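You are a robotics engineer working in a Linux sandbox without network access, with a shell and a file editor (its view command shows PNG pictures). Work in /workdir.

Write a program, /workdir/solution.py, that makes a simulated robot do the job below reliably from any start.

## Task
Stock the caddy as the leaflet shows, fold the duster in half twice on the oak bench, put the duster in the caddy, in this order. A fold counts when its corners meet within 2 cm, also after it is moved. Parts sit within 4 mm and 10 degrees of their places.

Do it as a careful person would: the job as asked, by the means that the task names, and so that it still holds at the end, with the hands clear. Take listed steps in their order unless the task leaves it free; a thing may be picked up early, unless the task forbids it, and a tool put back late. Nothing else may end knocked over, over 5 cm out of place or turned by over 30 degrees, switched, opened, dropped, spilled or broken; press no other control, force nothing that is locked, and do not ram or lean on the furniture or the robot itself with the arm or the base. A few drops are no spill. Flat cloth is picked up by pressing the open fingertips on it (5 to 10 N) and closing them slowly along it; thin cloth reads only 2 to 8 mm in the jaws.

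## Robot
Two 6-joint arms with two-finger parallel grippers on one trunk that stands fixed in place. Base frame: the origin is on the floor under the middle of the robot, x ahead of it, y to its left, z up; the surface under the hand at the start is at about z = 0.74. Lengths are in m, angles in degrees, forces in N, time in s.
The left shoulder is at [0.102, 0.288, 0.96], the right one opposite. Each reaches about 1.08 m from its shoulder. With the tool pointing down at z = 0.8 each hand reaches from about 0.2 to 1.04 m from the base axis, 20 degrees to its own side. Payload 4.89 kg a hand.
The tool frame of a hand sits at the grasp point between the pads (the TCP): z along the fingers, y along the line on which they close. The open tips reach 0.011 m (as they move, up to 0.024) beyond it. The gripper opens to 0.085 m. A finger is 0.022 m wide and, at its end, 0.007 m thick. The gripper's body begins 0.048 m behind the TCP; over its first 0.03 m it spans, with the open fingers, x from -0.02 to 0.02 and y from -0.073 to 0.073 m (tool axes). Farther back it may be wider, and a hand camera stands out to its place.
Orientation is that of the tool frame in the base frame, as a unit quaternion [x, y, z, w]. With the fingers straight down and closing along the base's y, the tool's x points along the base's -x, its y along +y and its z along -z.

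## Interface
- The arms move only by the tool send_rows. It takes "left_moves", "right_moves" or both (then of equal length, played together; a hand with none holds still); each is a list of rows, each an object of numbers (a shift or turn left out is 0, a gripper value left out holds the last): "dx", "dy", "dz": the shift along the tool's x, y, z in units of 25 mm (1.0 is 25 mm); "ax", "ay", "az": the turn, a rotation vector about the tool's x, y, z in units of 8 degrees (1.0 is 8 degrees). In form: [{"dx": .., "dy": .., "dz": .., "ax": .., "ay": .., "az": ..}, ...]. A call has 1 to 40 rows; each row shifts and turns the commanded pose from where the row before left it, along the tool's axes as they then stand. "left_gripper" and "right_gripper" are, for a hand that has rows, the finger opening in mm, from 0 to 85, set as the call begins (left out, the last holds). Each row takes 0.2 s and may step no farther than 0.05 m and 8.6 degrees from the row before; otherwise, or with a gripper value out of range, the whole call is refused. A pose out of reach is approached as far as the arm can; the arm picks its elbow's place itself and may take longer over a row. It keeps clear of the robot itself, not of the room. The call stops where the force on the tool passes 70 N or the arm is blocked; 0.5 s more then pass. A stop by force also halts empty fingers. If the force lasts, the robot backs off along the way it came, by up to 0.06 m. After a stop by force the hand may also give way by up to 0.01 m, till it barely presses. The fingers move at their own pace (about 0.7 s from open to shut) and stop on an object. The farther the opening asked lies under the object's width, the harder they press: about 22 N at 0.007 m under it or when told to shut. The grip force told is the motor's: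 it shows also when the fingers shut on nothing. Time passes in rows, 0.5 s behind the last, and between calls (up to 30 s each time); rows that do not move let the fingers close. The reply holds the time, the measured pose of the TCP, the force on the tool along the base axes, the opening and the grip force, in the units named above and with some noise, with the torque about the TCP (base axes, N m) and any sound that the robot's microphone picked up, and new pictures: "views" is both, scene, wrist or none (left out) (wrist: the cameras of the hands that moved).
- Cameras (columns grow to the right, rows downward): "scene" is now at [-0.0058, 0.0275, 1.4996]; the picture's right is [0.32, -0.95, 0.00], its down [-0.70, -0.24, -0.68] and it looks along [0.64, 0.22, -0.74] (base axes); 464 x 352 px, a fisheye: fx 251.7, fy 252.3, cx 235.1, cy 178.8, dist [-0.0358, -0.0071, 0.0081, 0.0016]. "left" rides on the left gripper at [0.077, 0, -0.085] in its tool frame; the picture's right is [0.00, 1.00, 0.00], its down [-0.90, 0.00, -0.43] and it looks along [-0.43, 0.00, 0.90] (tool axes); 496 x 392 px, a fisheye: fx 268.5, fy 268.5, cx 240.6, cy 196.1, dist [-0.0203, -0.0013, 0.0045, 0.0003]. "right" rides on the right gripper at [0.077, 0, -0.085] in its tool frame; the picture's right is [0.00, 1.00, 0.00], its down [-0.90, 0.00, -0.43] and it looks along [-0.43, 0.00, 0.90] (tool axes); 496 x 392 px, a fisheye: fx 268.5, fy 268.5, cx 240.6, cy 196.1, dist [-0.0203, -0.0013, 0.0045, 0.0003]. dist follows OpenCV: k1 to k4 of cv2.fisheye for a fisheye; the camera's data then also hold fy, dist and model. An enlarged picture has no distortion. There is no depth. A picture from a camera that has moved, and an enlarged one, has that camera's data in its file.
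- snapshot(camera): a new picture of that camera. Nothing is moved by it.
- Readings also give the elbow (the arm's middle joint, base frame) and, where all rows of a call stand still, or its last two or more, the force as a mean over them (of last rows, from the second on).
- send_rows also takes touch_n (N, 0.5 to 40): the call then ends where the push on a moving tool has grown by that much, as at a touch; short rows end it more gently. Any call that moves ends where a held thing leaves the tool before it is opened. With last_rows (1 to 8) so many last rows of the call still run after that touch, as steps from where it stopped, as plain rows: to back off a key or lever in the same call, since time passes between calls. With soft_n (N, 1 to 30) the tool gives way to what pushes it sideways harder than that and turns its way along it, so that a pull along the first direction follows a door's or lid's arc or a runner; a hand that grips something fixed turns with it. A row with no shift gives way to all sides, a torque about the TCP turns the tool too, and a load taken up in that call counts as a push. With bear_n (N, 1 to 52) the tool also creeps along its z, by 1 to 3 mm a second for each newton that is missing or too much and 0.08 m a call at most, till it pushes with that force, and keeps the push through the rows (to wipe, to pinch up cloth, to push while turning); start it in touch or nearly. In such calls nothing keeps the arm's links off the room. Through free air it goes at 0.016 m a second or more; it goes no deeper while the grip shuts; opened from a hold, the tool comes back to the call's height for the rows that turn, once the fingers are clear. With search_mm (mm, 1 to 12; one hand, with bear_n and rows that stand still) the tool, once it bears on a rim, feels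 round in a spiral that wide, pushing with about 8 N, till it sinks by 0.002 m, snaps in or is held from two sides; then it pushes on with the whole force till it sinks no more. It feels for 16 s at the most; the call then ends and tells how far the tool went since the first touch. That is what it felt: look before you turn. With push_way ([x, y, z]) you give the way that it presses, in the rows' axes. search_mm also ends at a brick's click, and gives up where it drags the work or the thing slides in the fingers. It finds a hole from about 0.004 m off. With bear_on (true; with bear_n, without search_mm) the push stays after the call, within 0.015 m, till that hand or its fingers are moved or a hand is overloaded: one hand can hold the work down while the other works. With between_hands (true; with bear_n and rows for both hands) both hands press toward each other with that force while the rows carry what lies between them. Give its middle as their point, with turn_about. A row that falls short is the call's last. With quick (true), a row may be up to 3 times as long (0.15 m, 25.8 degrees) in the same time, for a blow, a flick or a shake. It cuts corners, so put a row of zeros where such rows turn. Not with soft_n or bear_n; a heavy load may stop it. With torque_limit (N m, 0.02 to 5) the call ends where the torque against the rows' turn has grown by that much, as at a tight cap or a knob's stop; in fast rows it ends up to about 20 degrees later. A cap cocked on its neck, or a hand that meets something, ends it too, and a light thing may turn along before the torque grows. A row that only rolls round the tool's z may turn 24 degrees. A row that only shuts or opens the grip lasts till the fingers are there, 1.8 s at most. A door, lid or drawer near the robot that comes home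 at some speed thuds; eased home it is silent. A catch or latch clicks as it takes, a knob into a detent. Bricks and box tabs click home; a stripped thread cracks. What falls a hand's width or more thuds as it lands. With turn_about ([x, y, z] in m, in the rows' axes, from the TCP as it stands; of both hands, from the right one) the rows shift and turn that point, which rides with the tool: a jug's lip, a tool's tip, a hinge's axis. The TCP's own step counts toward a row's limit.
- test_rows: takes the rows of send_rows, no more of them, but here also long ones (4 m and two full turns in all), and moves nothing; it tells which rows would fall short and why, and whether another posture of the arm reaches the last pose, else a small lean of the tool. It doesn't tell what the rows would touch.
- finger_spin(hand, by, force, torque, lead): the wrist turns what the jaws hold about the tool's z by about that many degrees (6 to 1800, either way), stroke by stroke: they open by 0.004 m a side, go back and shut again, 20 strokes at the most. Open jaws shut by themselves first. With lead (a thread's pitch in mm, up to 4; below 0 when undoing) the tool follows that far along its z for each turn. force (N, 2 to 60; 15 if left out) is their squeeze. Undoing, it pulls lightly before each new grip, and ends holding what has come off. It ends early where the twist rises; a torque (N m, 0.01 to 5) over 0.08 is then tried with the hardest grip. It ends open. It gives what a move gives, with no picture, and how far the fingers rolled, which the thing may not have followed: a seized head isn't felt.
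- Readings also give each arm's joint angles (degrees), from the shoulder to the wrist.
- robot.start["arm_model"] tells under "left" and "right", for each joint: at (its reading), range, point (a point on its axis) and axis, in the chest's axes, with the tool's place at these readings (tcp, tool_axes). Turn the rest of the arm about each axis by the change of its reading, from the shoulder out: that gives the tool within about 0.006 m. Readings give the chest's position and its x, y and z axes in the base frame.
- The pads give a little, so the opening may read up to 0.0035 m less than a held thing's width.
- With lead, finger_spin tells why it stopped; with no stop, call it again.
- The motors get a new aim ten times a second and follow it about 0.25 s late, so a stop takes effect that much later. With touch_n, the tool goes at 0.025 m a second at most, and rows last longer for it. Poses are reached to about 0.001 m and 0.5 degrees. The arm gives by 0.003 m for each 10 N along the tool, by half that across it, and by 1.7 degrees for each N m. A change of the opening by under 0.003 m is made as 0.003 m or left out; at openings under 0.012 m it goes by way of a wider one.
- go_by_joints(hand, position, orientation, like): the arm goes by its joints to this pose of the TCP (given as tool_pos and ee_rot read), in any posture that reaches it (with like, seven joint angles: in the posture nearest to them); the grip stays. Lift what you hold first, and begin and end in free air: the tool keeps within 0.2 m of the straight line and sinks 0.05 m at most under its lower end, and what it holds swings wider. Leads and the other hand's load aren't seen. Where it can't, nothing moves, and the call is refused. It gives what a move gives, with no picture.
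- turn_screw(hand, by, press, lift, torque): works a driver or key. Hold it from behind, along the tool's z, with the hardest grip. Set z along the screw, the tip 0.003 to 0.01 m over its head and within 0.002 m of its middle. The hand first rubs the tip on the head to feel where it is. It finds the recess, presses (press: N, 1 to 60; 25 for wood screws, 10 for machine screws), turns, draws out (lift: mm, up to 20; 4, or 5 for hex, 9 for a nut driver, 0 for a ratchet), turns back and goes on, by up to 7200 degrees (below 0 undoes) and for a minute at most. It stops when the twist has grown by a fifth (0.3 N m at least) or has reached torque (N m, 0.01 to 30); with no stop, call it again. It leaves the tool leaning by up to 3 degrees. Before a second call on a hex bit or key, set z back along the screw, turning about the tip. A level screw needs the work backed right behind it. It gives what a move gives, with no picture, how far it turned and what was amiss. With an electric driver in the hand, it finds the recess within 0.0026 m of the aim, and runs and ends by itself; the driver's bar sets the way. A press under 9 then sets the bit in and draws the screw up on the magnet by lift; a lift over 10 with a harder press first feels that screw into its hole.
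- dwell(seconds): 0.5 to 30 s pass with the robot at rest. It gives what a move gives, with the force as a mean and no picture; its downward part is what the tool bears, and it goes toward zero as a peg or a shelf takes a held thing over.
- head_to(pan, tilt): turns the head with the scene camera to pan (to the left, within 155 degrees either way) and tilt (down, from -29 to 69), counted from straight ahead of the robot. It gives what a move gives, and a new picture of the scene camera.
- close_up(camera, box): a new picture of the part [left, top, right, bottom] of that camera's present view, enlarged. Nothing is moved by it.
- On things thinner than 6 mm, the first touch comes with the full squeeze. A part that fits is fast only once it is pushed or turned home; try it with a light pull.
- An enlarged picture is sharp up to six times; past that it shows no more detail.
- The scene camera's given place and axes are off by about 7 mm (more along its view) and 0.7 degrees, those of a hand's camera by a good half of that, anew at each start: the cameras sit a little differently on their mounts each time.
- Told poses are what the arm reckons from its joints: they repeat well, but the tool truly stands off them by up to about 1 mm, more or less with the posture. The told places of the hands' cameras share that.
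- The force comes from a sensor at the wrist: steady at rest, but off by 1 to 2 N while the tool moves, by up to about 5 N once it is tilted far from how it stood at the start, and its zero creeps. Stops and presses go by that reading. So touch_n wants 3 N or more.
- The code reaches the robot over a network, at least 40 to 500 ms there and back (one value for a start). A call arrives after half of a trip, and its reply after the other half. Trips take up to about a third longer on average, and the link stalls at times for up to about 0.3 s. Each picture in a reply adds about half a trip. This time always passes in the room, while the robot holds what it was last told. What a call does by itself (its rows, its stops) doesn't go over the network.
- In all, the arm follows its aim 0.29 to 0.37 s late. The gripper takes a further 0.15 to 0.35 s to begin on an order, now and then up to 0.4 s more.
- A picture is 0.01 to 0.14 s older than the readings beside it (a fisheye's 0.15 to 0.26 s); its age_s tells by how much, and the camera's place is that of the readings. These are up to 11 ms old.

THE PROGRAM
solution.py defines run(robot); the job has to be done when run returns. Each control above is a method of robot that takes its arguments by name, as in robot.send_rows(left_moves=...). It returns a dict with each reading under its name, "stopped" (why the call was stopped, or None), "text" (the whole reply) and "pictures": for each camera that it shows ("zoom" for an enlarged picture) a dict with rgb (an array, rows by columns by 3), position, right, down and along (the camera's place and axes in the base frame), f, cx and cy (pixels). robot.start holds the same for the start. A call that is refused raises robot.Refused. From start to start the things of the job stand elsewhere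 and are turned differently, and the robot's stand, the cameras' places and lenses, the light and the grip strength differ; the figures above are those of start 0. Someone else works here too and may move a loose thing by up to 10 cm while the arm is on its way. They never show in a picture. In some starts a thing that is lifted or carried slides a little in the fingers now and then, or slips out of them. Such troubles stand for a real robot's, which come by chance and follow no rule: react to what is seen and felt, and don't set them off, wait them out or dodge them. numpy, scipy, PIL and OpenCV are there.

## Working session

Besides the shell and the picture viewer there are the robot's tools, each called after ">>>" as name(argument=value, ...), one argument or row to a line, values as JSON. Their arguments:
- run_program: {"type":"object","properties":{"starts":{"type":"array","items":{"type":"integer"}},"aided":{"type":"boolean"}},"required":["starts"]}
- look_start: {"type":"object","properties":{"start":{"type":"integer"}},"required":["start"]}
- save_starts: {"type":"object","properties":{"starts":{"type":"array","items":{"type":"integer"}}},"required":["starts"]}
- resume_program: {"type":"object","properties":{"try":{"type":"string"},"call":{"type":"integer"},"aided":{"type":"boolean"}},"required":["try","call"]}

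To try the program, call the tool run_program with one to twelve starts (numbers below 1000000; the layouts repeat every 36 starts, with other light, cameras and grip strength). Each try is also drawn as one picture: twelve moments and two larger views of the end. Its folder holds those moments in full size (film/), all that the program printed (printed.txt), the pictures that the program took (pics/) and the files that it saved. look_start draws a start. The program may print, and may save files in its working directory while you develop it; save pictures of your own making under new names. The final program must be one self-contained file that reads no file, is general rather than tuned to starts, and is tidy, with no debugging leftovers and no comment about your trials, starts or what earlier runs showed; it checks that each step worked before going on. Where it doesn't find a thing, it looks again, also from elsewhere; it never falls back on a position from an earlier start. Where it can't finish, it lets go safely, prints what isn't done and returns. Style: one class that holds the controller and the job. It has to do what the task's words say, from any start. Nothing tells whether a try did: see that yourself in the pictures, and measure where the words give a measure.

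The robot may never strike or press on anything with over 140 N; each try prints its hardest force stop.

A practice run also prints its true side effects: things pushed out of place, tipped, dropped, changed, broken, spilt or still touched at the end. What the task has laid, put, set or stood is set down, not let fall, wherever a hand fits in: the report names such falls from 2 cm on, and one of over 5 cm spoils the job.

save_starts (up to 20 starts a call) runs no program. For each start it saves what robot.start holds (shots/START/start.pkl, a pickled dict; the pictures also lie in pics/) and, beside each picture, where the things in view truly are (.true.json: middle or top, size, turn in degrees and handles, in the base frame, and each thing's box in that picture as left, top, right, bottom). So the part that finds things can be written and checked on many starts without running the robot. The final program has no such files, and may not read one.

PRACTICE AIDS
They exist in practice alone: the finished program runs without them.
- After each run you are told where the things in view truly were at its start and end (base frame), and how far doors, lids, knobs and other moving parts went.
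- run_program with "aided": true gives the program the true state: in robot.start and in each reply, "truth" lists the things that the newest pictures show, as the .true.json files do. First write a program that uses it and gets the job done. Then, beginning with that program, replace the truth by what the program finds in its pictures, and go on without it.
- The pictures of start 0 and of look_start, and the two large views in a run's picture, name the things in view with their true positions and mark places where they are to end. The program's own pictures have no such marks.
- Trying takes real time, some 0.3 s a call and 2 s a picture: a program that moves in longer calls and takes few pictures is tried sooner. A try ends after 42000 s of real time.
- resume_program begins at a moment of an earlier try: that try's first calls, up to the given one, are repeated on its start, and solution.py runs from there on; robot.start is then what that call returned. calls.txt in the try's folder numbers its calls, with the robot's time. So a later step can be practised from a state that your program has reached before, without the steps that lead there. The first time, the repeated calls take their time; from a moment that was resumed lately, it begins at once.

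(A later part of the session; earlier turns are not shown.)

```bash
cd /workdir; cat src/a_head.py src/c_motion.py src/f_job.py
```

```text
"""Stock the caddy, fold the duster twice on the bench and lay it in the caddy's well.

A pose is [x, y, z, yaw, lean_x, lean_y]: the TCP in the base frame (m), the turn of the
downward tool about the vertical, and how far its wrist leans toward +x and +y (degrees).
"""
from itertools import product
from types import SimpleNamespace

import cv2
import numpy as np
from scipy.ndimage import gaussian_filter1d, grey_closing, map_coordinates, maximum_filter1d
from scipy.optimize import least_squares, minimize
from scipy.spatial.transform import Rotation

HANDS = ("left", "right")
OTHER = {"left": "right", "right": "left"}
SIDE = {"left": 1, "right": -1}
BASE_AXIS = {"left": np.array([0.06, 0.42]), "right": np.array([0.06, -0.42])}
TOOL_DOWN = Rotation.from_quat([0, 1, 0, 0])
CAMERA_PLACE = np.array([0.077, 0.0, -0.085])
CAMERA_AXES = np.array([[0, 1, 0], [-0.903, 0, -0.4297], [-0.4297, 0, 0.903]]).T

BENCH_Z = 0.74
TIP = 0.0255            # from the TCP to the shut fingertips
TRAVEL_Z = 0.90         # the fingertips clear everything that stands on the bench
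DUSTER = 0.315          # side of the duster
PACKET = (0.16, 0.16)   # size of the duster when it is folded twice
OVERHANG = 0.024        # of an edge of the duster that is to be taken by its faces
GRIP_INSET = 0.014      # from the side hems to the middle of the fingers that hold such an edge
SPLAY = 7               # outward lean of two hands that work side by side
PITCH = -36             # of hands that reach under an overhang
EMPTY = 0.0012          # jaws that read less than this hold nothing
ONE_LAYER = 0.0025      # and less than this, a nip of a single layer


class Trouble(Exception):
    """A step that cannot be finished."""


class Mishap(Exception):
    """Something has gone wrong with the duster, so that it has to be spread out anew."""


def unit(v):
    return np.asarray(v, float) / (np.linalg.norm(v) + 1e-12)


def heading(v):
    return np.degrees(np.arctan2(v[1], v[0]))


def direction(angle):
    return np.array([np.cos(np.radians(angle)), np.sin(np.radians(angle))])


def wrap(angle, middle=0.0, span=360.0):
    return (angle - middle + span / 2) % span - span / 2 + middle


def at(xy, z):
    return np.array([xy[0], xy[1], z], float)


def pose(place, yaw=0.0, lean=(0.0, 0.0)):
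    return np.array([*place, yaw, *lean], float)


def shifted(q, xy=(0.0, 0.0), dz=0.0):
    return q + [xy[0], xy[1], dz, 0, 0, 0]


def rotation(q):
    lean = Rotation.from_rotvec([-q[5], q[4], 0], degrees=True)
    return lean * Rotation.from_euler("z", q[3], degrees=True) * TOOL_DOWN


def attitude(turn, yaw):
    """Yaw and leans of a tool that is turned so, with the yaw nearest to the given one."""
    up = turn.apply([0, 0, -1])
    lean = unit(up[:2]) * np.degrees(np.arccos(np.clip(up[2], -1, 1)))
    upright = Rotation.from_rotvec([lean[1], -lean[0], 0], degrees=True) * turn
    return wrap(heading(upright.apply([-1, 0, 0])), yaw), lean


def retreat(opening):
    """How far the fingertips have drawn back at an opening (mm)."""
    return np.interp(opening, [30, 45, 65, 85], [0, 0.001, 0.005, 0.0135])


def project(view, points):
    """Pixels of base-frame points."""
    p = (np.asarray(points, float) - view.place) @ view.axes
    if view.dist is None:
        return p[..., :2] / p[..., 2:] * view.focus + view.centre
    r = np.hypot(p[..., 0], p[..., 1]) + 1e-12
    t = np.arctan2(r, p[..., 2])
    bent = t * np.polyval([*view.dist[::-1], 1], t * t)
    return p[..., :2] * (bent / r)[..., None] * view.focus + view.centre


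def plan_view(view, centre, half, z, grain=0.001):
    """The picture laid onto a level plane, and the xy of each of its pixels."""
    ahead, across = (np.arange(h - grain / 2, -h, -grain) for h in half)
    grid = np.stack(np.broadcast_arrays(centre[0] + ahead[:, None], centre[1] + across, z), -1)
    pixels = project(view, grid).astype(np.float32)
    return cv2.remap(view.rgb, pixels[..., 0], pixels[..., 1], cv2.INTER_LINEAR), grid[..., :2]


def hues(rgb, blur=1.0):
    """Log ratios red/green and green/blue, and the log brightness."""
    level = np.log(cv2.GaussianBlur(rgb.astype(np.float32), (0, 0), blur) + 8)
    return level[..., 0] - level[..., 1], level[..., 1] - level[..., 2], level.mean(-1)


def is_duster(rgb):
    red, yellow, _ = hues(rgb)
    return (yellow > 0.56) & (red > 0.03) & (red < 0.4)


def is_board(rgb):
    red, yellow, _ = hues(rgb, 2)
    return (red < 0) & (yellow - red > 0.2)


def largest_outline(mask, grid, step=0.002):
    """Counter-clockwise outline of the largest patch, evenly spaced, and its area."""
    mask = cv2.morphologyEx(mask.astype(np.uint8), cv2.MORPH_CLOSE, np.ones((3, 3)))
    patches = cv2.findContours(mask, cv2.RETR_EXTERNAL, cv2.CHAIN_APPROX_NONE)[0]
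    patch = max(patches, key=cv2.contourArea, default=())
    if len(patch) < 20:
        return None, 0.0
    ring = grid[patch[:, 0, 1], patch[:, 0, 0]]
    area = np.sum(ring[:, 0] * np.roll(ring[:, 1], -1) - ring[:, 1] * np.roll(ring[:, 0], -1)) / 2
    ring = np.vstack([ring, ring[:1]])[::1 if area > 0 else -1]
    along = np.r_[0, np.cumsum(np.hypot(*np.diff(ring, axis=0).T))]
    stops = np.arange(0, along[-1], step)
    return np.c_[np.interp(stops, along, ring[:, 0]), np.interp(stops, along, ring[:, 1])], abs(area)


def fit_quad(outline):
    """Four straight edges through an outline; corners near-left, near-right, far-right, far-left."""
    turn = wrap(cv2.minAreaRect(np.float32(outline * 1000))[2], 0, 90)
    lines = []
    for normal in (direction(turn + a) for a in (180, 270, 0, 90)):
        tangent = np.array([-normal[1], normal[0]])
        u, v = outline @ tangent, outline @ normal
        edge = (np.abs(u - (u.max() + u.min()) / 2) < 0.38 * np.ptp(u)) & (v > (v.max() + v.min()) / 2)
        slope, offset = np.polyfit(u[edge], v[edge], 1)
        lines.append(np.r_[normal - slope * tangent, offset] / np.hypot(1, slope))
    lines = np.array(lines)
    corners = np.array([np.linalg.solve(lines[[i - 1, i], :2], lines[[i - 1, i], 2]) for i in range(4)])
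    return SimpleNamespace(
        outline=outline,
        corners=corners,
        edges=np.hypot(*(np.roll(corners, -1, 0) - corners).T),
        stray=np.abs((outline @ lines[:, :2].T - lines[:, 2]).max(1)).max(),
        gaps=np.array([np.hypot(*(outline - c).T).min() for c in corners]))


def corner_of(outline, signs):
    """The corner of a squarely lying outline that points along signs of x and y, from the edges beside it."""
    points = outline * signs
    beside = np.abs(points[points.sum(1).argmax()] - points - 0.015) < 0.01
    return np.array([points[beside[:, 1], 0].max(), points[beside[:, 0], 1].max()]) * signs


def outline_tips(outline):
    """Convex bends of an outline, each rated by how much it looks like a corner of the cloth."""
    ring = gaussian_filter1d(outline, 1, axis=0, mode="wrap")
    back, ahead = np.roll(ring, 12, 0) - ring, np.roll(ring, -12, 0) - ring
    bend = (heading(back.T) - heading(ahead.T)) % 360
    tips = []
    for i in np.nonzero((-bend == maximum_filter1d(-bend, 21, mode="wrap")) & (bend < 160))[0]:
        arms, waviness = [], 0.0
        for way in (-1, 1):
            arm = ring[(i + way * np.arange(3, 26)) % len(ring)]
            _, spread, axes = np.linalg.svd(arm - arm.mean(0))
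            arms.append(axes[0] * np.sign(axes[0] @ (arm[-1] - arm[0])))
            waviness += spread[1] / np.sqrt(len(arm))
        angle = np.degrees(np.arccos(np.clip(arms[0] @ arms[1], -1, 1)))
        inward = unit(ring[(i + np.arange(-15, 16)) % len(ring)].mean(0) - ring[i])
        merit = -max(0, angle - 100) / 25 - max(0, 80 - angle) / 80 - min(waviness, 0.006) / 0.004
        tips.append(SimpleNamespace(index=i, place=ring[i], inward=inward, bend=bend[i], merit=merit))
    return tips


def outside(polygon, point):
    """Distance of a point from a polygon, negative inside."""
    return -cv2.pointPolygonTest(np.float32(polygon * 1000), tuple(map(float, point * 1000)), True) / 1000


class Job:
    """The controller of the two arms and their cameras, and the job that it does."""

    def __init__(self, robot):
        self.robot = robot
        self.state = robot.start
        self.lens = {hand: robot.start["pictures"][hand] for hand in HANDS}
        self.mount = {hand: np.zeros(6) for hand in HANDS}
        self.dice = np.random.default_rng(0)
        self.edge = 0.35        # x of the bench's front edge, once it is seen
        self.work = None        # middle of the free stretch of bench between caddy and board
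        self.caddy = None
        self.board = None
        self.heap = None
        self.span = None        # between the two hands that hold an end of the duster
        self.seen = {}

    # ---------------------------------------------------------------- moving

    def call(self, control, **arguments):
        reply = getattr(self.robot, control)(**arguments)
        if "left_tool_pos" in reply:
            self.state = reply
        return reply

    def place(self, hand):
        return np.array(self.state[hand + "_tool_pos"], float)

    def turn(self, hand):
        return Rotation.from_quat(self.state[hand + "_ee_rot"])

    def opening(self, hand):
        return self.state[hand + "_grip_width"]

    def pose(self, hand):
        """The hand's pose, with the yaw counted as far as the wrist has really turned."""
        joints = self.state[hand + "_joint angles"]
        return pose(self.place(hand), *attitude(self.turn(hand), (joints[6] - joints[0]) * SIDE[hand]))

    def raised(self, hand, z=TRAVEL_Z):
        now = self.pose(hand)
        return pose(at(now, z), now[3], now[4:] * (now[2] > z - 0.03)) if now[2] < z else now

    def easy_yaw(self, hand, place, yaw, span=180.0):
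        """Of the equivalent yaws, the one nearest the middle of the wrist's range."""
        return wrap(yaw, heading(place[:2] - BASE_AXIS[hand]) + 12 * SIDE[hand], span)

    def rows(self, legs, step, swing):
        """Rows that lead through legs, a list of {hand: pose}."""
        aim = {hand: self.pose(hand) for hand in legs[0]}
        rows = {hand: [] for hand in aim}
        for leg in legs:
            ways = {hand: leg[hand] - aim[hand] for hand in aim}
            count = max(max(np.linalg.norm(way[:3]) / step, (abs(way[3]) + np.hypot(*way[4:])) / swing)
                        for way in ways.values())
            count = max(1, int(np.ceil(count - 1e-6)))
            for hand, way in ways.items():
                for _ in range(count):
                    back = rotation(aim[hand]).inv()
                    aim[hand] = aim[hand] + way / count
                    shift = back.apply(way[:3] / count) / 0.025
                    twist = (back * rotation(aim[hand])).as_rotvec(degrees=True) / 8
                    rows[hand].append(dict(zip(("dx", "dy", "dz", "ax", "ay", "az"), map(float, [*shift, *twist]))))
        return rows

    def follow(self, legs, step=0.045, swing=8.4, grip=None, rest=0, **options):
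        """Move the hands through legs; tells whether they got there."""
        rows = {hand: part + [{"dx": 0.0}] * rest for hand, part in self.rows(legs, step, swing).items()}
        for first in range(0, len(rows[next(iter(rows))]), 40):
            moves = {hand + "_moves": part[first:first + 40] for hand, part in rows.items()}
            if grip is not None:
                moves.update({hand + "_gripper": float(grip) for hand in rows})
            if self.call("send_rows", **moves, **options)["stopped"]:
                return False
        return all(np.linalg.norm(self.place(hand) - q[:3]) < 0.006 for hand, q in legs[-1].items())

    def move(self, hand, *poses, **options):
        return self.follow([{hand: q} for q in poses], **options)

    def wait(self, hands, rows=2, **options):
        return self.follow([{hand: self.pose(hand) for hand in hands}], rest=rows - 1, **options)

    def reachable(self, legs):
        rows = self.rows(legs, 0.2, 45)
        try:
            reply = self.call("test_rows", **{hand + "_moves": part for hand, part in rows.items()})
        except self.robot.Refused:
            return False
        return "hand would fall short" not in reply["text"]

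    def route(self, hand, goal, height=TRAVEL_Z):
        """Poses that lead up, across and down to a goal, and keep back from the leaflet on the way."""
        start, end = self.raised(hand, height), shifted(goal, dz=max(0.0, height - goal[2]))
        far = self.edge + 0.29 if abs(end[1] - start[1]) > 0.15 else np.inf
        return [start, *[shifted(q, (far - q[0], 0)) for q in (start, end) if q[0] > far], end, goal]

    def park(self, *hands, grip=None):
        """Take hands up and out to their own sides."""
        for hand in hands:
            goal = pose([0.42, 0.55 * SIDE[hand], BENCH_Z + 0.28])
            if np.linalg.norm(self.place(hand) - goal[:3]) > 0.02:
                self.move(hand, *self.route(hand, goal), grip=grip)
            if np.linalg.norm(self.place(hand) - goal[:3]) > 0.08:
                self.untangle(hand, goal)

    def untangle(self, hand, goal):
        """Bring an arm that straight moves leave stuck back to the posture that it began in."""
        try:
            self.call("go_by_joints", hand=hand, position=goal[:3].tolist(), orientation=rotation(goal).as_quat().tolist(),
                      like=list(self.robot.start[hand + "_joint angles"]))
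        except self.robot.Refused:
            raise Trouble(f"the {hand} arm is stuck") from None

    # ---------------------------------------------------------------- seeing

    def view(self, hand, picture):
        """A picture with its camera, put right by what is known of the camera's mount."""
        return remounted(SimpleNamespace(
            rgb=picture["rgb"], dist=picture.get("dist"), place=np.array(picture["position"]),
            axes=Rotation.from_matrix(np.c_[picture["right"], picture["down"], picture["along"]]).as_matrix(),
            focus=np.array([picture["f"], picture.get("fy", picture["f"])]),
            centre=np.array([picture["cx"], picture["cy"]])), self.mount[hand])

    def enlarge(self, hand, target, half):
        """An enlarged picture from a hand's camera that takes in a box about the target."""
        turn = self.turn(hand)
        right, down, along = (turn.as_matrix() @ CAMERA_AXES).T
        whole = self.view(hand, dict(self.lens[hand], position=self.place(hand) + turn.apply(CAMERA_PLACE),
                                     right=right, down=down, along=along))
        pixels = project(whole, target + (np.indices((3, 3, 3)).reshape(3, -1).T - 1) * half)
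        size = np.array(whole.rgb.shape[1::-1])
        low = np.clip(pixels.min(0), 0, size - 40)
        high = np.clip(pixels.max(0), low + 40, size)
        reply = self.call("close_up", camera=hand, box=[int(v) for v in (*low, *high)])
        view = self.view(hand, reply["pictures"]["zoom"])
        view.scale = view.focus[0] / ((target - view.place) @ view.axes[:, 2])
        return view

    def look(self, hand, target, half, distance, slant=(0, 0), yaw=0.0, grip=0):
        """Bring the hand's camera that far over the target, slanting toward +x and +y, and take a picture."""
        goal = pose(target, yaw, slant + 8.5 * direction(yaw))
        goal[:3] -= rotation(goal).apply(CAMERA_PLACE + distance * unit([-0.15, 0, 1]))
        self.park(OTHER[hand])
        self.move(hand, *self.route(hand, goal), grip=grip, rest=2)
        return self.enlarge(hand, target, half)

    def nearer_hand(self, place):
        return min(HANDS, key=lambda hand: np.linalg.norm(place[:2] - BASE_AXIS[hand]))

    # ---------------------------------------------------------------- the job

    def lay_down_duster(self):
        """Put the duster back on the bench from wherever the hands have it, and clear the hands."""
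        self.wait(HANDS, 3)
        keeper = next(iter(self.holding()), None)
        for hand in HANDS:
            if hand != keeper:
                self.wait([hand], 3, grip=max(30, self.opening(hand) * 1000 - 1))
                self.move(hand, shifted(self.pose(hand), (-0.015, 0.03 * SIDE[hand]), 0.04), step=0.02)
                self.park(hand)
        if keeper:
            self.trail_out(keeper)

    def fold_and_stow(self):
        """Fold the duster and put it away; begin anew whenever a check shows that a step went wrong."""
        for _ in range(6):
            self.find_caddy()
            self.map_bench()
            try:
                return self.stow(self.second_fold(self.first_fold(self.spread_out())))
            except Mishap as mishap:
                print(f"Folding anew: {mishap}.")
                self.lay_down_duster()
        raise Trouble("the duster could not be folded and put away")

    def clear_hands(self):
        """Set down whatever is still held, and take both hands out of the way."""
        for hand in HANDS:
            if self.opening(hand) > EMPTY and self.state[hand + "_gripper_force"] > 5:
                now = self.pose(hand)
                self.move(hand, shifted(now, dz=BENCH_Z + TIP + 0.005 - now[2]), step=0.01, touch_n=4)
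                self.wait([hand], 4, grip=min(85, self.opening(hand) * 1000 + 20))
                self.move(hand, self.backed(self.pose(hand), 0.075), step=0.025)
        self.park(*HANDS)

    def do(self):
        undone = ["stocking the caddy", "folding the duster and putting it in the caddy"]
        try:
            self.take_bearings()
            self.stock(PARTS)
            undone = undone[1:]
            self.fold_and_stow()
            undone = ["putting back a part that has left its hole"]
            self.stock(self.missing_parts())
            print("Done: the caddy is stocked, and the duster lies in it, folded twice.")
        except (Trouble, self.robot.Refused) as trouble:
            print(f"Not done: {'; '.join(undone)} ({trouble}).")
        try:
            self.clear_hands()
        except (Trouble, self.robot.Refused) as trouble:
            print(f"The hands are not clear ({trouble}).")


def run(robot):
    Job(robot).do()
```

```bash
cd /workdir; cat src/d_1bearings.py src/d_2stock.py
```

```text
    # ---------------------------------------------------------------- taking one's bearings

    def find_caddy(self, grip=0):
        """Look where the caddy was, and then elsewhere; gives the view that shows it."""
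        places = [((0.58, -0.25), 0.26, 0.58), ((0.55, 0.0), 0.26, 0.58), ((0.5, -0.45), 0.26, 0.58)]
        if self.caddy is not None:
            places.insert(0, (self.caddy[:2], 0.16, 0.42))
        for centre, half, distance in places:
            view = self.look("right", at(centre, CADDY_Z), (half, half * 1.2, 0.02), distance, (-20, 0), grip=grip)
            frame, score = match_caddy(view, np.array(centre), (half + 0.12, half + 0.16))
            if score > 0.37:
                self.caddy = frame
                return view
        raise Trouble("the caddy is not to be seen")

    def calibrate(self, hand):
        """Find how the hand's camera sits on its mount, from several views of the empty holes."""
        self.mount[hand] = np.zeros(6)
        toward = heading(placed(self.caddy, HOLES[1]) - BASE_AXIS[hand])
        slant = -direction(toward) * (12 if hand == "right" else 33)
        guess, sights = np.r_[np.zeros(6), self.caddy], []
        doubt = np.array([0.004, 0.004, 0.007, 0.007, 0.007, 0.007, 0.02, 0.02, 5])

        def misfit(p):
            holes = placed(p[6:], HOLES)
            off = [(project(remounted(view, p[:6]), at(holes[i], HOLE_Z)) - pixel) / view.scale
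                   for view, i, pixel in sights]
            return np.r_[np.ravel(off) / 0.0002, (p - np.r_[np.zeros(6), self.caddy]) / doubt]

        for distance, yaw in ((0.4, 0), (0.22, 0), (0.29, 65), (0.29, -85)):
            row = at(placed(guess[6:], HOLES.mean(0)), HOLE_Z)
            view = self.look(hand, row, (0.04, 0.115, 0), distance, slant, yaw)
            better = remounted(view, guess[:6])
            for i, hole in enumerate(placed(guess[6:], HOLES)):
                found = fit_hole(better, hole, HOLE_RADII[i])
                if found is not None:
                    sights.append((view, i, project(better, at(found, HOLE_Z))))
            fit = least_squares(misfit, guess, x_scale=doubt, loss="soft_l1", f_scale=2)
            guess = fit.x
        if len(sights) < 11 or np.std(fit.fun[:-9]) > 3:
            return False
        self.mount[hand], self.caddy = guess[:6], guess[6:]
        return True

    def map_bench(self):
        """Find the bench's front edge, the board, the duster and the free stretch in between."""
        centre = self.caddy[:2] + [-0.02, 0.4]
        views = [self.look("left", at(centre, BENCH_Z), (0.22, 0.34, 0), 0.56, slant) for slant in ((-16, 0), (0, 0))]
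        self.edge = front_edge(views, centre - [0.16, 0.06])
        picture, grid = plan_view(views[1], centre, (0.26, 0.4), BENCH_Z + 0.009, 0.002)
        self.heap = largest_outline(is_duster(picture), grid)[0]
        board, area = largest_outline(is_board(picture), grid)
        self.board = cv2.boxPoints(cv2.minAreaRect(np.float32(board * 1000))) / 1000 if area > 0.01 else None
        right = rectangle(self.caddy, CADDY)[:, 1].max()
        left = right + 0.46 if self.board is None else self.board[:, 1].min()
        self.work = np.array([self.edge + 0.168, (left + right) / 2, BENCH_Z])

    def take_bearings(self):
        for hand in ("right", "left"):
            for attempt in range(3):
                if self.caddy is None or attempt:
                    self.find_caddy()
                if self.calibrate(hand):
                    break
        self.map_bench()

    # ---------------------------------------------------------------- stocking the caddy

    def weigh(self, view, parts):
        """Give a view its colour evidence, less what the holes and the other parts account for."""
        view.evidence = colour_evidence(view, view.scale)
        for hole, radius in zip(placed(self.caddy, HOLES), HOLE_RADII):
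            rim = project(view, [at(hole + direction(a) * (radius + 0.005), HOLE_Z) for a in range(0, 360, 30)])
            cv2.fillConvexPoly(view.evidence[COLOURS.index("dark")], np.int32(rim), -0.3)
        for other in PARTS:
            if other not in parts and other.name in self.seen:
                rows, columns, _ = drawing(view, other, self.seen[other.name].foot, self.seen[other.name].axis)
                view.evidence[:, rows, columns] = np.minimum(view.evidence[:, rows, columns], -0.3)
        return view

    def scan(self, hand, centre, half, parts):
        """Look at a patch of the bench from two sides and note where it shows any of the parts."""
        target, distance = at(centre, BENCH_Z + 0.035), max(0.42, 2.3 * half)
        views = [self.weigh(self.look(hand, target, (half, half, 0.02), distance, (-14, slant)), parts)
                 for slant in (20, -20)]
        found = []
        for part in parts:
            fit = locate_part(views, part)
            clear = fit and fit.quality.min() > 0.1 and fit.quality.mean() > 0.3 and fit.total > 30000 * part.width
            if clear and -0.01 < fit.middle[2] - BENCH_Z < 0.1:
                self.seen[part.name] = fit
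                found.append(part.name)
        return found

    def find_part(self, part):
        """Look closely where the part was last, and then over one stretch of the bench after another."""
        stretches = self.work[:2] + np.array([(0.02, 0.28), (0.02, 0), (0.02, -0.3), (0.2, 0.3), (0.2, -0.3)])
        if part.name in self.seen:
            stretches = sorted(stretches, key=lambda centre: np.linalg.norm(centre - self.seen[part.name].middle[:2]))
        for stretch in [None, *stretches, *(np.array(stretches) - [0.08, 0.06])]:
            if stretch is not None:
                self.scan(self.nearer_hand(stretch), stretch, 0.22, [p for p in PARTS if p.name not in self.seen])
            for _ in range(3):
                if part.name in self.seen:
                    centre = self.seen.pop(part.name).middle[:2]
                    found = self.scan(self.hands_for(centre, 0.72)[0], centre, 0.08, [part])
                    if found and np.linalg.norm(self.seen[part.name].middle[:2] - centre) < 0.025:
                        return self.seen[part.name]
            self.seen.pop(part.name, None)
        raise Trouble(f"the {part.name} is not to be seen")

    def hands_for(self, place, reach=0.86):
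        near = [hand for hand in ("right", "left") if np.linalg.norm(place[:2] - BASE_AXIS[hand]) < reach]
        return near or [self.nearer_hand(place)]

    def things(self, part):
        """Balls that fill the caddy's walls, the duster and all the parts but this one."""
        corners = rectangle(self.caddy, CADDY - 0.008)
        tops = [point for i in range(4) for point in np.linspace(corners[i - 1], corners[i], 25)]
        tops += list(placed(self.caddy, [[x, y] for x in (0.076, 0.102) for y in np.linspace(-0.1, 0.1, 17)]))
        things = [[*point, CADDY_Z - 0.006, 0.004] for point in tops]
        for other in PARTS:
            if other is not part and other.name in self.seen:
                things += balls(other, self.seen[other.name].foot, self.seen[other.name].axis)
        if self.heap is not None:
            things += [[*(point + (self.heap.mean(0) - point) * inward), BENCH_Z + z, 0.018]
                       for point in self.heap[::12] for inward, z in ((0.2, 0.008), (0.5, 0.036), (0.8, 0.046))]
        return np.array(things)

    def clearance(self, goal, part):
        """How far a hand at the goal, opened for the part, stays from the other things."""
        hand, things = np.array(hand_balls(part, 0.008)), self.things(part)
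        centres = goal[:3] + rotation(goal).apply(hand[:, :3])
        return (np.linalg.norm(centres[:, None] - things[:, :3], axis=-1) - hand[:, 3:] - things[:, 3]).min()

    @staticmethod
    def held_at(hold, foot, tilt, yaw):
        """The hand's pose that puts a held part's foot there, its top tilted toward the yaw's direction."""
        goal = pose(foot, yaw, (tilt - hold.angle) * direction(yaw))
        goal[:3] -= rotation(goal).apply(hold.foot)
        return goal

    @staticmethod
    def backed(goal, distance):
        return np.r_[goal[:3] - distance * rotation(goal).apply(UP), goal[3:]]

    def roomiest(self, hold, part, foot):
        """The hand's poses for an upright part, best first."""
        middle = self.easy_yaw(hold.hand, foot, 0, 1)
        goals = [self.held_at(hold, foot, 0, middle + turn) for turn in range(-105, 106, 15)]
        return sorted(goals, key=lambda goal: abs(goal[3] - middle) / 30000 - min(self.clearance(goal, part), 0.025))

    def grips(self, part, fit):
        """Ways to take hold of a part, as (hold, pose), best first."""
        hands = self.hands_for(fit.middle)
        if fit.axis[2] > 0.95:
            for hand in hands:
                hold = make_hold(hand, 0.05, 0.0, 0.0)
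                yield from ((hold, goal) for goal in self.roomiest(hold, part, fit.foot)[:2])
            return
        tilt, pointing, height = fit.tilt, heading(fit.axis), part.width / 2
        lift = fit.middle[2] - BENCH_Z - height
        foot = fit.foot - UP * lift * (lift < 0.005)
        for pitch in ([tilt - 40] if 40 < tilt < 97 else []) + [0.0]:
            lean = np.radians(pitch)
            depth = max(0.006, TIP - (height - 0.002 - 0.011 * np.sin(lean)) / np.cos(lean))
            for hand in hands:
                options = []
                for way in (1,) if pitch else (1, -1):
                    hold = make_hold(hand, MIDDLE, depth, way * tilt - pitch)
                    yaw = self.easy_yaw(hand, fit.foot, pointing + 90 - 90 * way, 360)
                    options.append((hold, self.held_at(hold, foot, way * tilt, yaw)))
                options.sort(key=lambda option: abs(option[1][3]) / 30000 - min(self.clearance(option[1], part), 0.02))
                for hold, goal in options:
                    reach = max(goal[0], self.backed(goal, 0.25)[0]) - self.edge
                    if not pitch or (self.clearance(goal, part) > 0.004 and reach < 0.27):
                        yield hold, goal

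    def in_reach(self, hand, goal):
        """Whether the hand gets to a pose and can back away from it."""
        back = self.backed(goal, 0.1)
        return self.reachable([{hand: q} for q in self.route(hand, goal) + [back, pose(at(back, 0.93), back[3])]])

    def holds(self, hand, part):
        return -0.0112 < self.opening(hand) - part.width < 0.005

    def pick(self, part, fit, check):
        """Take the part where it was seen, if it is still there; gives how it is held."""
        for hold, goal in self.grips(part, fit):
            hand = hold.hand
            self.park(OTHER[hand])
            if self.in_reach(hand, goal):
                break
        else:
            raise Trouble(f"the {part.name} is out of reach")
        shifts = [direction(goal[3] + 90) * reach for reach in np.linspace(-0.018, 0.018, 13) * (abs(hold.angle) > 45)]
        aside = max(shifts, key=lambda xy: min(self.clearance(shifted(goal, xy), part), 0) - np.linalg.norm(xy) / 5)
        goal = shifted(goal, aside)
        if not self.move(hand, *self.route(hand, self.backed(goal, 0.07)), grip=part.width * 1000 + 18, rest=1):
            return None
        if check:
            view = self.weigh(self.enlarge(hand, fit.middle, (0.06, 0.06, 0.03)), [part])
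            total, area = agreement(view, part, fit.foot, fit.axis)
            if total < 0.5 * fit.quality.min() * area:
                return None
        self.move(hand, goal, step=0.003, touch_n=4)
        if np.linalg.norm(aside) > 0.008 and self.place(hand)[2] > goal[2] + 0.005:
            # One finger has landed on the part, which lies against a wall: roll it clear.
            self.move(hand, shifted(self.pose(hand), 0.018 * unit(aside)), step=0.002, bear_n=3, rest=6)
        short = (goal[:3] - self.place(hand)) @ rotation(goal).apply(UP)
        if short < 0.012:
            self.wait([hand], 4, grip=part.width * 1000 - 12)
            if self.holds(hand, part):
                hold.foot[2] += short
                return hold
        self.release(hand, part)
        return None

    def release(self, hand, part):
        self.wait([hand], 3, grip=part.width * 1000 + 14)
        self.move(hand, self.backed(self.pose(hand), 0.075), step=0.025)

    def low_way(self, hold, part, goal):
        """Poses that take the held part to a goal close over the bench, round or over what stands in between."""
        load = np.array(hand_balls(part, 0) + balls(part, hold.foot, hold.axis))
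        things, ends = self.things(part), np.array([self.pose(hold.hand), goal])
        ends[:, 4] = [q[4:] @ direction(q[3]) for q in ends]
        near = ends.copy()
        near[:, 0] = np.clip(near[:, 0], self.edge + 0.06, self.edge + 0.27)
        ways = []
        across = unit(np.cross(near[1, :3] - near[0, :3], UP)[:2])
        for share, aside in product((0.1, 0.5, 0.9), np.arange(-0.12, 0.13, 0.04)):
            middle = shifted(near[0] + share * (near[1] - near[0]), across * aside)
            middle[0] = np.clip(middle[0], self.edge + 0.06, self.edge + 0.27)
            stops = [ends[0], near[0], middle, near[1], ends[1]]
            way = [pose(q[:3], q[3], q[4] * direction(q[3])) for a, b in zip(stops, stops[1:])
                   for q in np.linspace(a, b, 1 + int(np.ceil(np.max(np.abs(b - a)[:5] / [0.011, 0.011, 1, 8, 8]))))[1:]]
            way = np.array([self.pose(hold.hand), *way])
            way[:, 2] = maximum_filter1d([lowest_z(q, load, things) for q in way], 3)
            cost = np.sum(way[:, 2] - BENCH_Z - 0.04 + 0.5 * np.maximum(0, self.edge + 0.12 - way[:, 0]))
            ways.append((cost, way))
        way = min(ways, key=lambda entry: entry[0])[1]
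        way[:2, 2] = np.maximum(way[:2, 2], ends[0, 2] + 0.008)
        way[-2:, 2] = np.maximum(way[-2:, 2], goal[2])
        way[:, 2] = grey_closing(way[:, 2], 5)
        return [*way, goal]

    def carry(self, hold, part, goal):
        """Bring the held part to a pose, stretch by stretch; tells whether it got there, held as before."""
        way = self.low_way(hold, part, goal)
        for stretch in np.array_split(way, (len(way) + 2) // 3):
            self.move(hold.hand, *stretch, step=0.016, rest=1)
            if not self.keeps(hold, part) or self.has_slid(hold, part):
                return False
        return True

    def has_slid(self, hold, part):
        """Look whether the part has slid or swung in the jaws, and if so note how it sits now."""
        place, turn = self.place(hold.hand), self.turn(hold.hand)
        middle = place + turn.apply(hold.foot + 0.03 * hold.axis)
        view = self.weigh(self.enlarge(hold.hand, middle, np.full(3, 0.04)), [part])
        seats = []
        for slide, swing in product(np.arange(0, 0.04, 0.004), range(-32, 33, 8)):
            spin = Rotation.from_euler("y", swing, degrees=True)
            foot, axis = spin.apply(hold.foot + turn.inv().apply(-slide * UP)), spin.apply(hold.axis)
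            total, area = agreement(view, part, place + turn.apply(foot), turn.apply(axis))
            same = slide < 0.006 and not swing
            if same or place[2] + turn.apply(foot)[2] > BENCH_Z - 0.005:
                seats.append((total, same, dict(foot=foot, axis=axis, angle=hold.angle + swing)))
        best, _, seat = max(seats, key=lambda entry: entry[0])
        steady = max(total for total, same, _ in seats if same)
        area = agreement(view, part, place + turn.apply(hold.foot), turn.apply(hold.axis))[1]
        self.debug('INHAND', hold, seat, best, steady, area)
        if best < max(steady + 0.14 * area, 0.25 * area):
            return False
        vars(hold).update(seat)
        return True

    def keeps(self, hold, part):
        """Whether the part is still held; if not, it is to be looked for under the hand."""
        if self.state["stopped"]:
            self.wait([hold.hand], 3)
        if self.holds(hold.hand, part):
            return True
        self.note(part, at(self.place(hold.hand), BENCH_Z), UP)
        self.release(hold.hand, part)
        return False

    def note(self, part, foot, axis):
        self.seen[part.name] = SimpleNamespace(foot=foot, axis=axis, middle=foot + MIDDLE * axis)

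    def relay_place(self, part):
        """A free spot on the bench that both hands reach."""
        things = [thing for thing in (self.heap, self.board, rectangle(self.caddy, CADDY)) if thing is not None]
        others = [fit.middle for name, fit in self.seen.items() if name != part.name]

        def merit(spot):
            room = min([outside(thing, spot) for thing in things] + [np.linalg.norm(spot - o[:2]) - 0.045 for o in others])
            reach = max(np.linalg.norm(spot - axis) for axis in BASE_AXIS.values())
            return min(room, 0.065) + 0.4 * min(spot[0] - self.edge, 0.12) - max(0, reach - 0.8) - 0.01 * abs(spot[1] - self.work[1])

        return max((np.array([self.edge + x, self.work[1] + y]) for x in np.arange(0.06, 0.21, 0.01)
                    for y in np.arange(-0.2, 0.21, 0.01)), key=merit)

    def set_down(self, hold, part, attempt):
        """Stand the held part on the relay spot or, if it is held crosswise, lay it there."""
        hand, spot = hold.hand, at(self.relay_place(part), BENCH_Z)
        for _ in range(5):
            if abs(hold.angle) < 60:
                foot, axis, goals = spot, UP, self.roomiest(hold, part, spot)
            else:
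                pointing, way = (-115, 110, -80)[attempt % 3], np.sign(hold.angle)
                axis = at(direction(pointing), 0)
                foot = spot - MIDDLE * axis + UP * part.width / 2
                yaw = self.easy_yaw(hand, foot, pointing + 90 - 90 * way, 360)
                goals = [self.held_at(hold, foot, way * (part.rest - 1), yaw)]
            goal = next((goal for goal in goals if self.in_reach(hand, goal)), goals[0])
            if self.carry(hold, part, shifted(goal, dz=0.018)):
                break
            if not self.keeps(hold, part):
                return
        self.move(hand, shifted(self.pose(hand), dz=goal[2] - 0.025 - self.place(hand)[2]), step=0.003, touch_n=3)
        self.note(part, foot, axis)
        self.release(hand, part)

    def hole_drift(self, hand, number):
        """How far a hole is from where it is expected; where a finger hides it, the next one tells."""
        for expected, radius in list(zip(placed(self.caddy, HOLES), HOLE_RADII))[number:number + 2]:
            hole = fit_hole(self.enlarge(hand, at(expected, HOLE_Z), (0.04, 0.04, 0)), expected, radius)
            if hole is not None:
                return hole - expected
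        return None

    def insert(self, hold, part):
        """Bring the held part up to its hole, look at that, and feel it in; tells whether the hand is rid of it."""
        hand, expected = hold.hand, placed(self.caddy, HOLES[part.hole])
        seats = self.roomiest(hold, part, at(expected, CADDY_Z - HOLE_DEPTH))
        seat = next(seat for seat in seats if 50 < abs(seat[3] - self.caddy[2]) < 100)
        if not self.carry(hold, part, shifted(seat, -0.07 * direction(self.caddy[2]), HOLE_DEPTH + 0.018)):
            return not self.keeps(hold, part)
        drift = self.hole_drift(hand, part.hole)
        self.debug('HOLE', drift)
        if drift is None or np.linalg.norm(drift) > 0.006:
            return False
        seat = shifted(seat, drift)
        if not self.carry(hold, part, shifted(seat, dz=HOLE_DEPTH + 0.016)):
            return not self.keeps(hold, part)
        for search in ({}, {}, {"search_mm": 4}):
            if not self.keeps(hold, part):
                return True
            if search:
                self.wait([hand], 3, bear_n=10, **search)
            else:
                self.move(hand, shifted(seat, dz=-0.004), step=0.003, touch_n=10)
            self.debug('TOUCH', round(self.place(hand)[2] - seat[2], 4), self.state[hand + '_wrist_force'], seat[3])
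            if self.place(hand)[2] < seat[2] + 0.007:
                self.note(part, at(expected + drift, CADDY_Z - HOLE_DEPTH), UP)
                self.release(hand, part)
                return True
        self.move(hand, shifted(self.pose(hand), dz=0.02), step=0.01)
        return not self.keeps(hold, part)

    def missing_parts(self):
        """Look at the caddy; gives the parts that do not stand in their holes."""
        view = self.find_caddy()
        view.evidence = colour_evidence(view, view.scale)
        missing = []
        for part in PARTS:
            hole = placed(self.caddy, HOLES[part.hole])
            visible = SimpleNamespace(**dict(vars(part), heights=np.maximum(part.heights, HOLE_DEPTH)))
            feet = [at(hole + [x, y], CADDY_Z - HOLE_DEPTH) for x in (-0.003, 0, 0.003) for y in (-0.003, 0, 0.003)]
            total, area = max((agreement(view, visible, foot, UP) for foot in feet), key=lambda sums: sums[0])
            self.debug('seated', part.name, round(total / area, 2))
            if total > 0.1 * area:
                self.note(part, feet[4], UP)
            else:
                missing.append(part)
        return missing

    def stock_part(self, part):
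        """Pass the part on, from wherever it is, until the right hand has tried it in its hole."""
        last = None
        for attempt in range(10):
            fit = self.find_part(part)
            moved = last is None or np.linalg.norm(fit.foot - last.foot) > 0.004
            last, hold = fit, self.pick(part, fit, moved)
            if hold is None:
                continue
            ready = hold.hand == "right" and hold.angle == 0
            if ready and self.insert(hold, part):
                return
            self.set_down(hold, part, attempt)
            if ready:
                return
        raise Trouble(f"the {part.name} could not be brought to its hole")

    def stock(self, missing):
        for _ in range(17):
            if not missing:
                return
            self.stock_part(missing[0])
            missing = self.missing_parts()
        raise Trouble("the parts would not stay in their holes")
```

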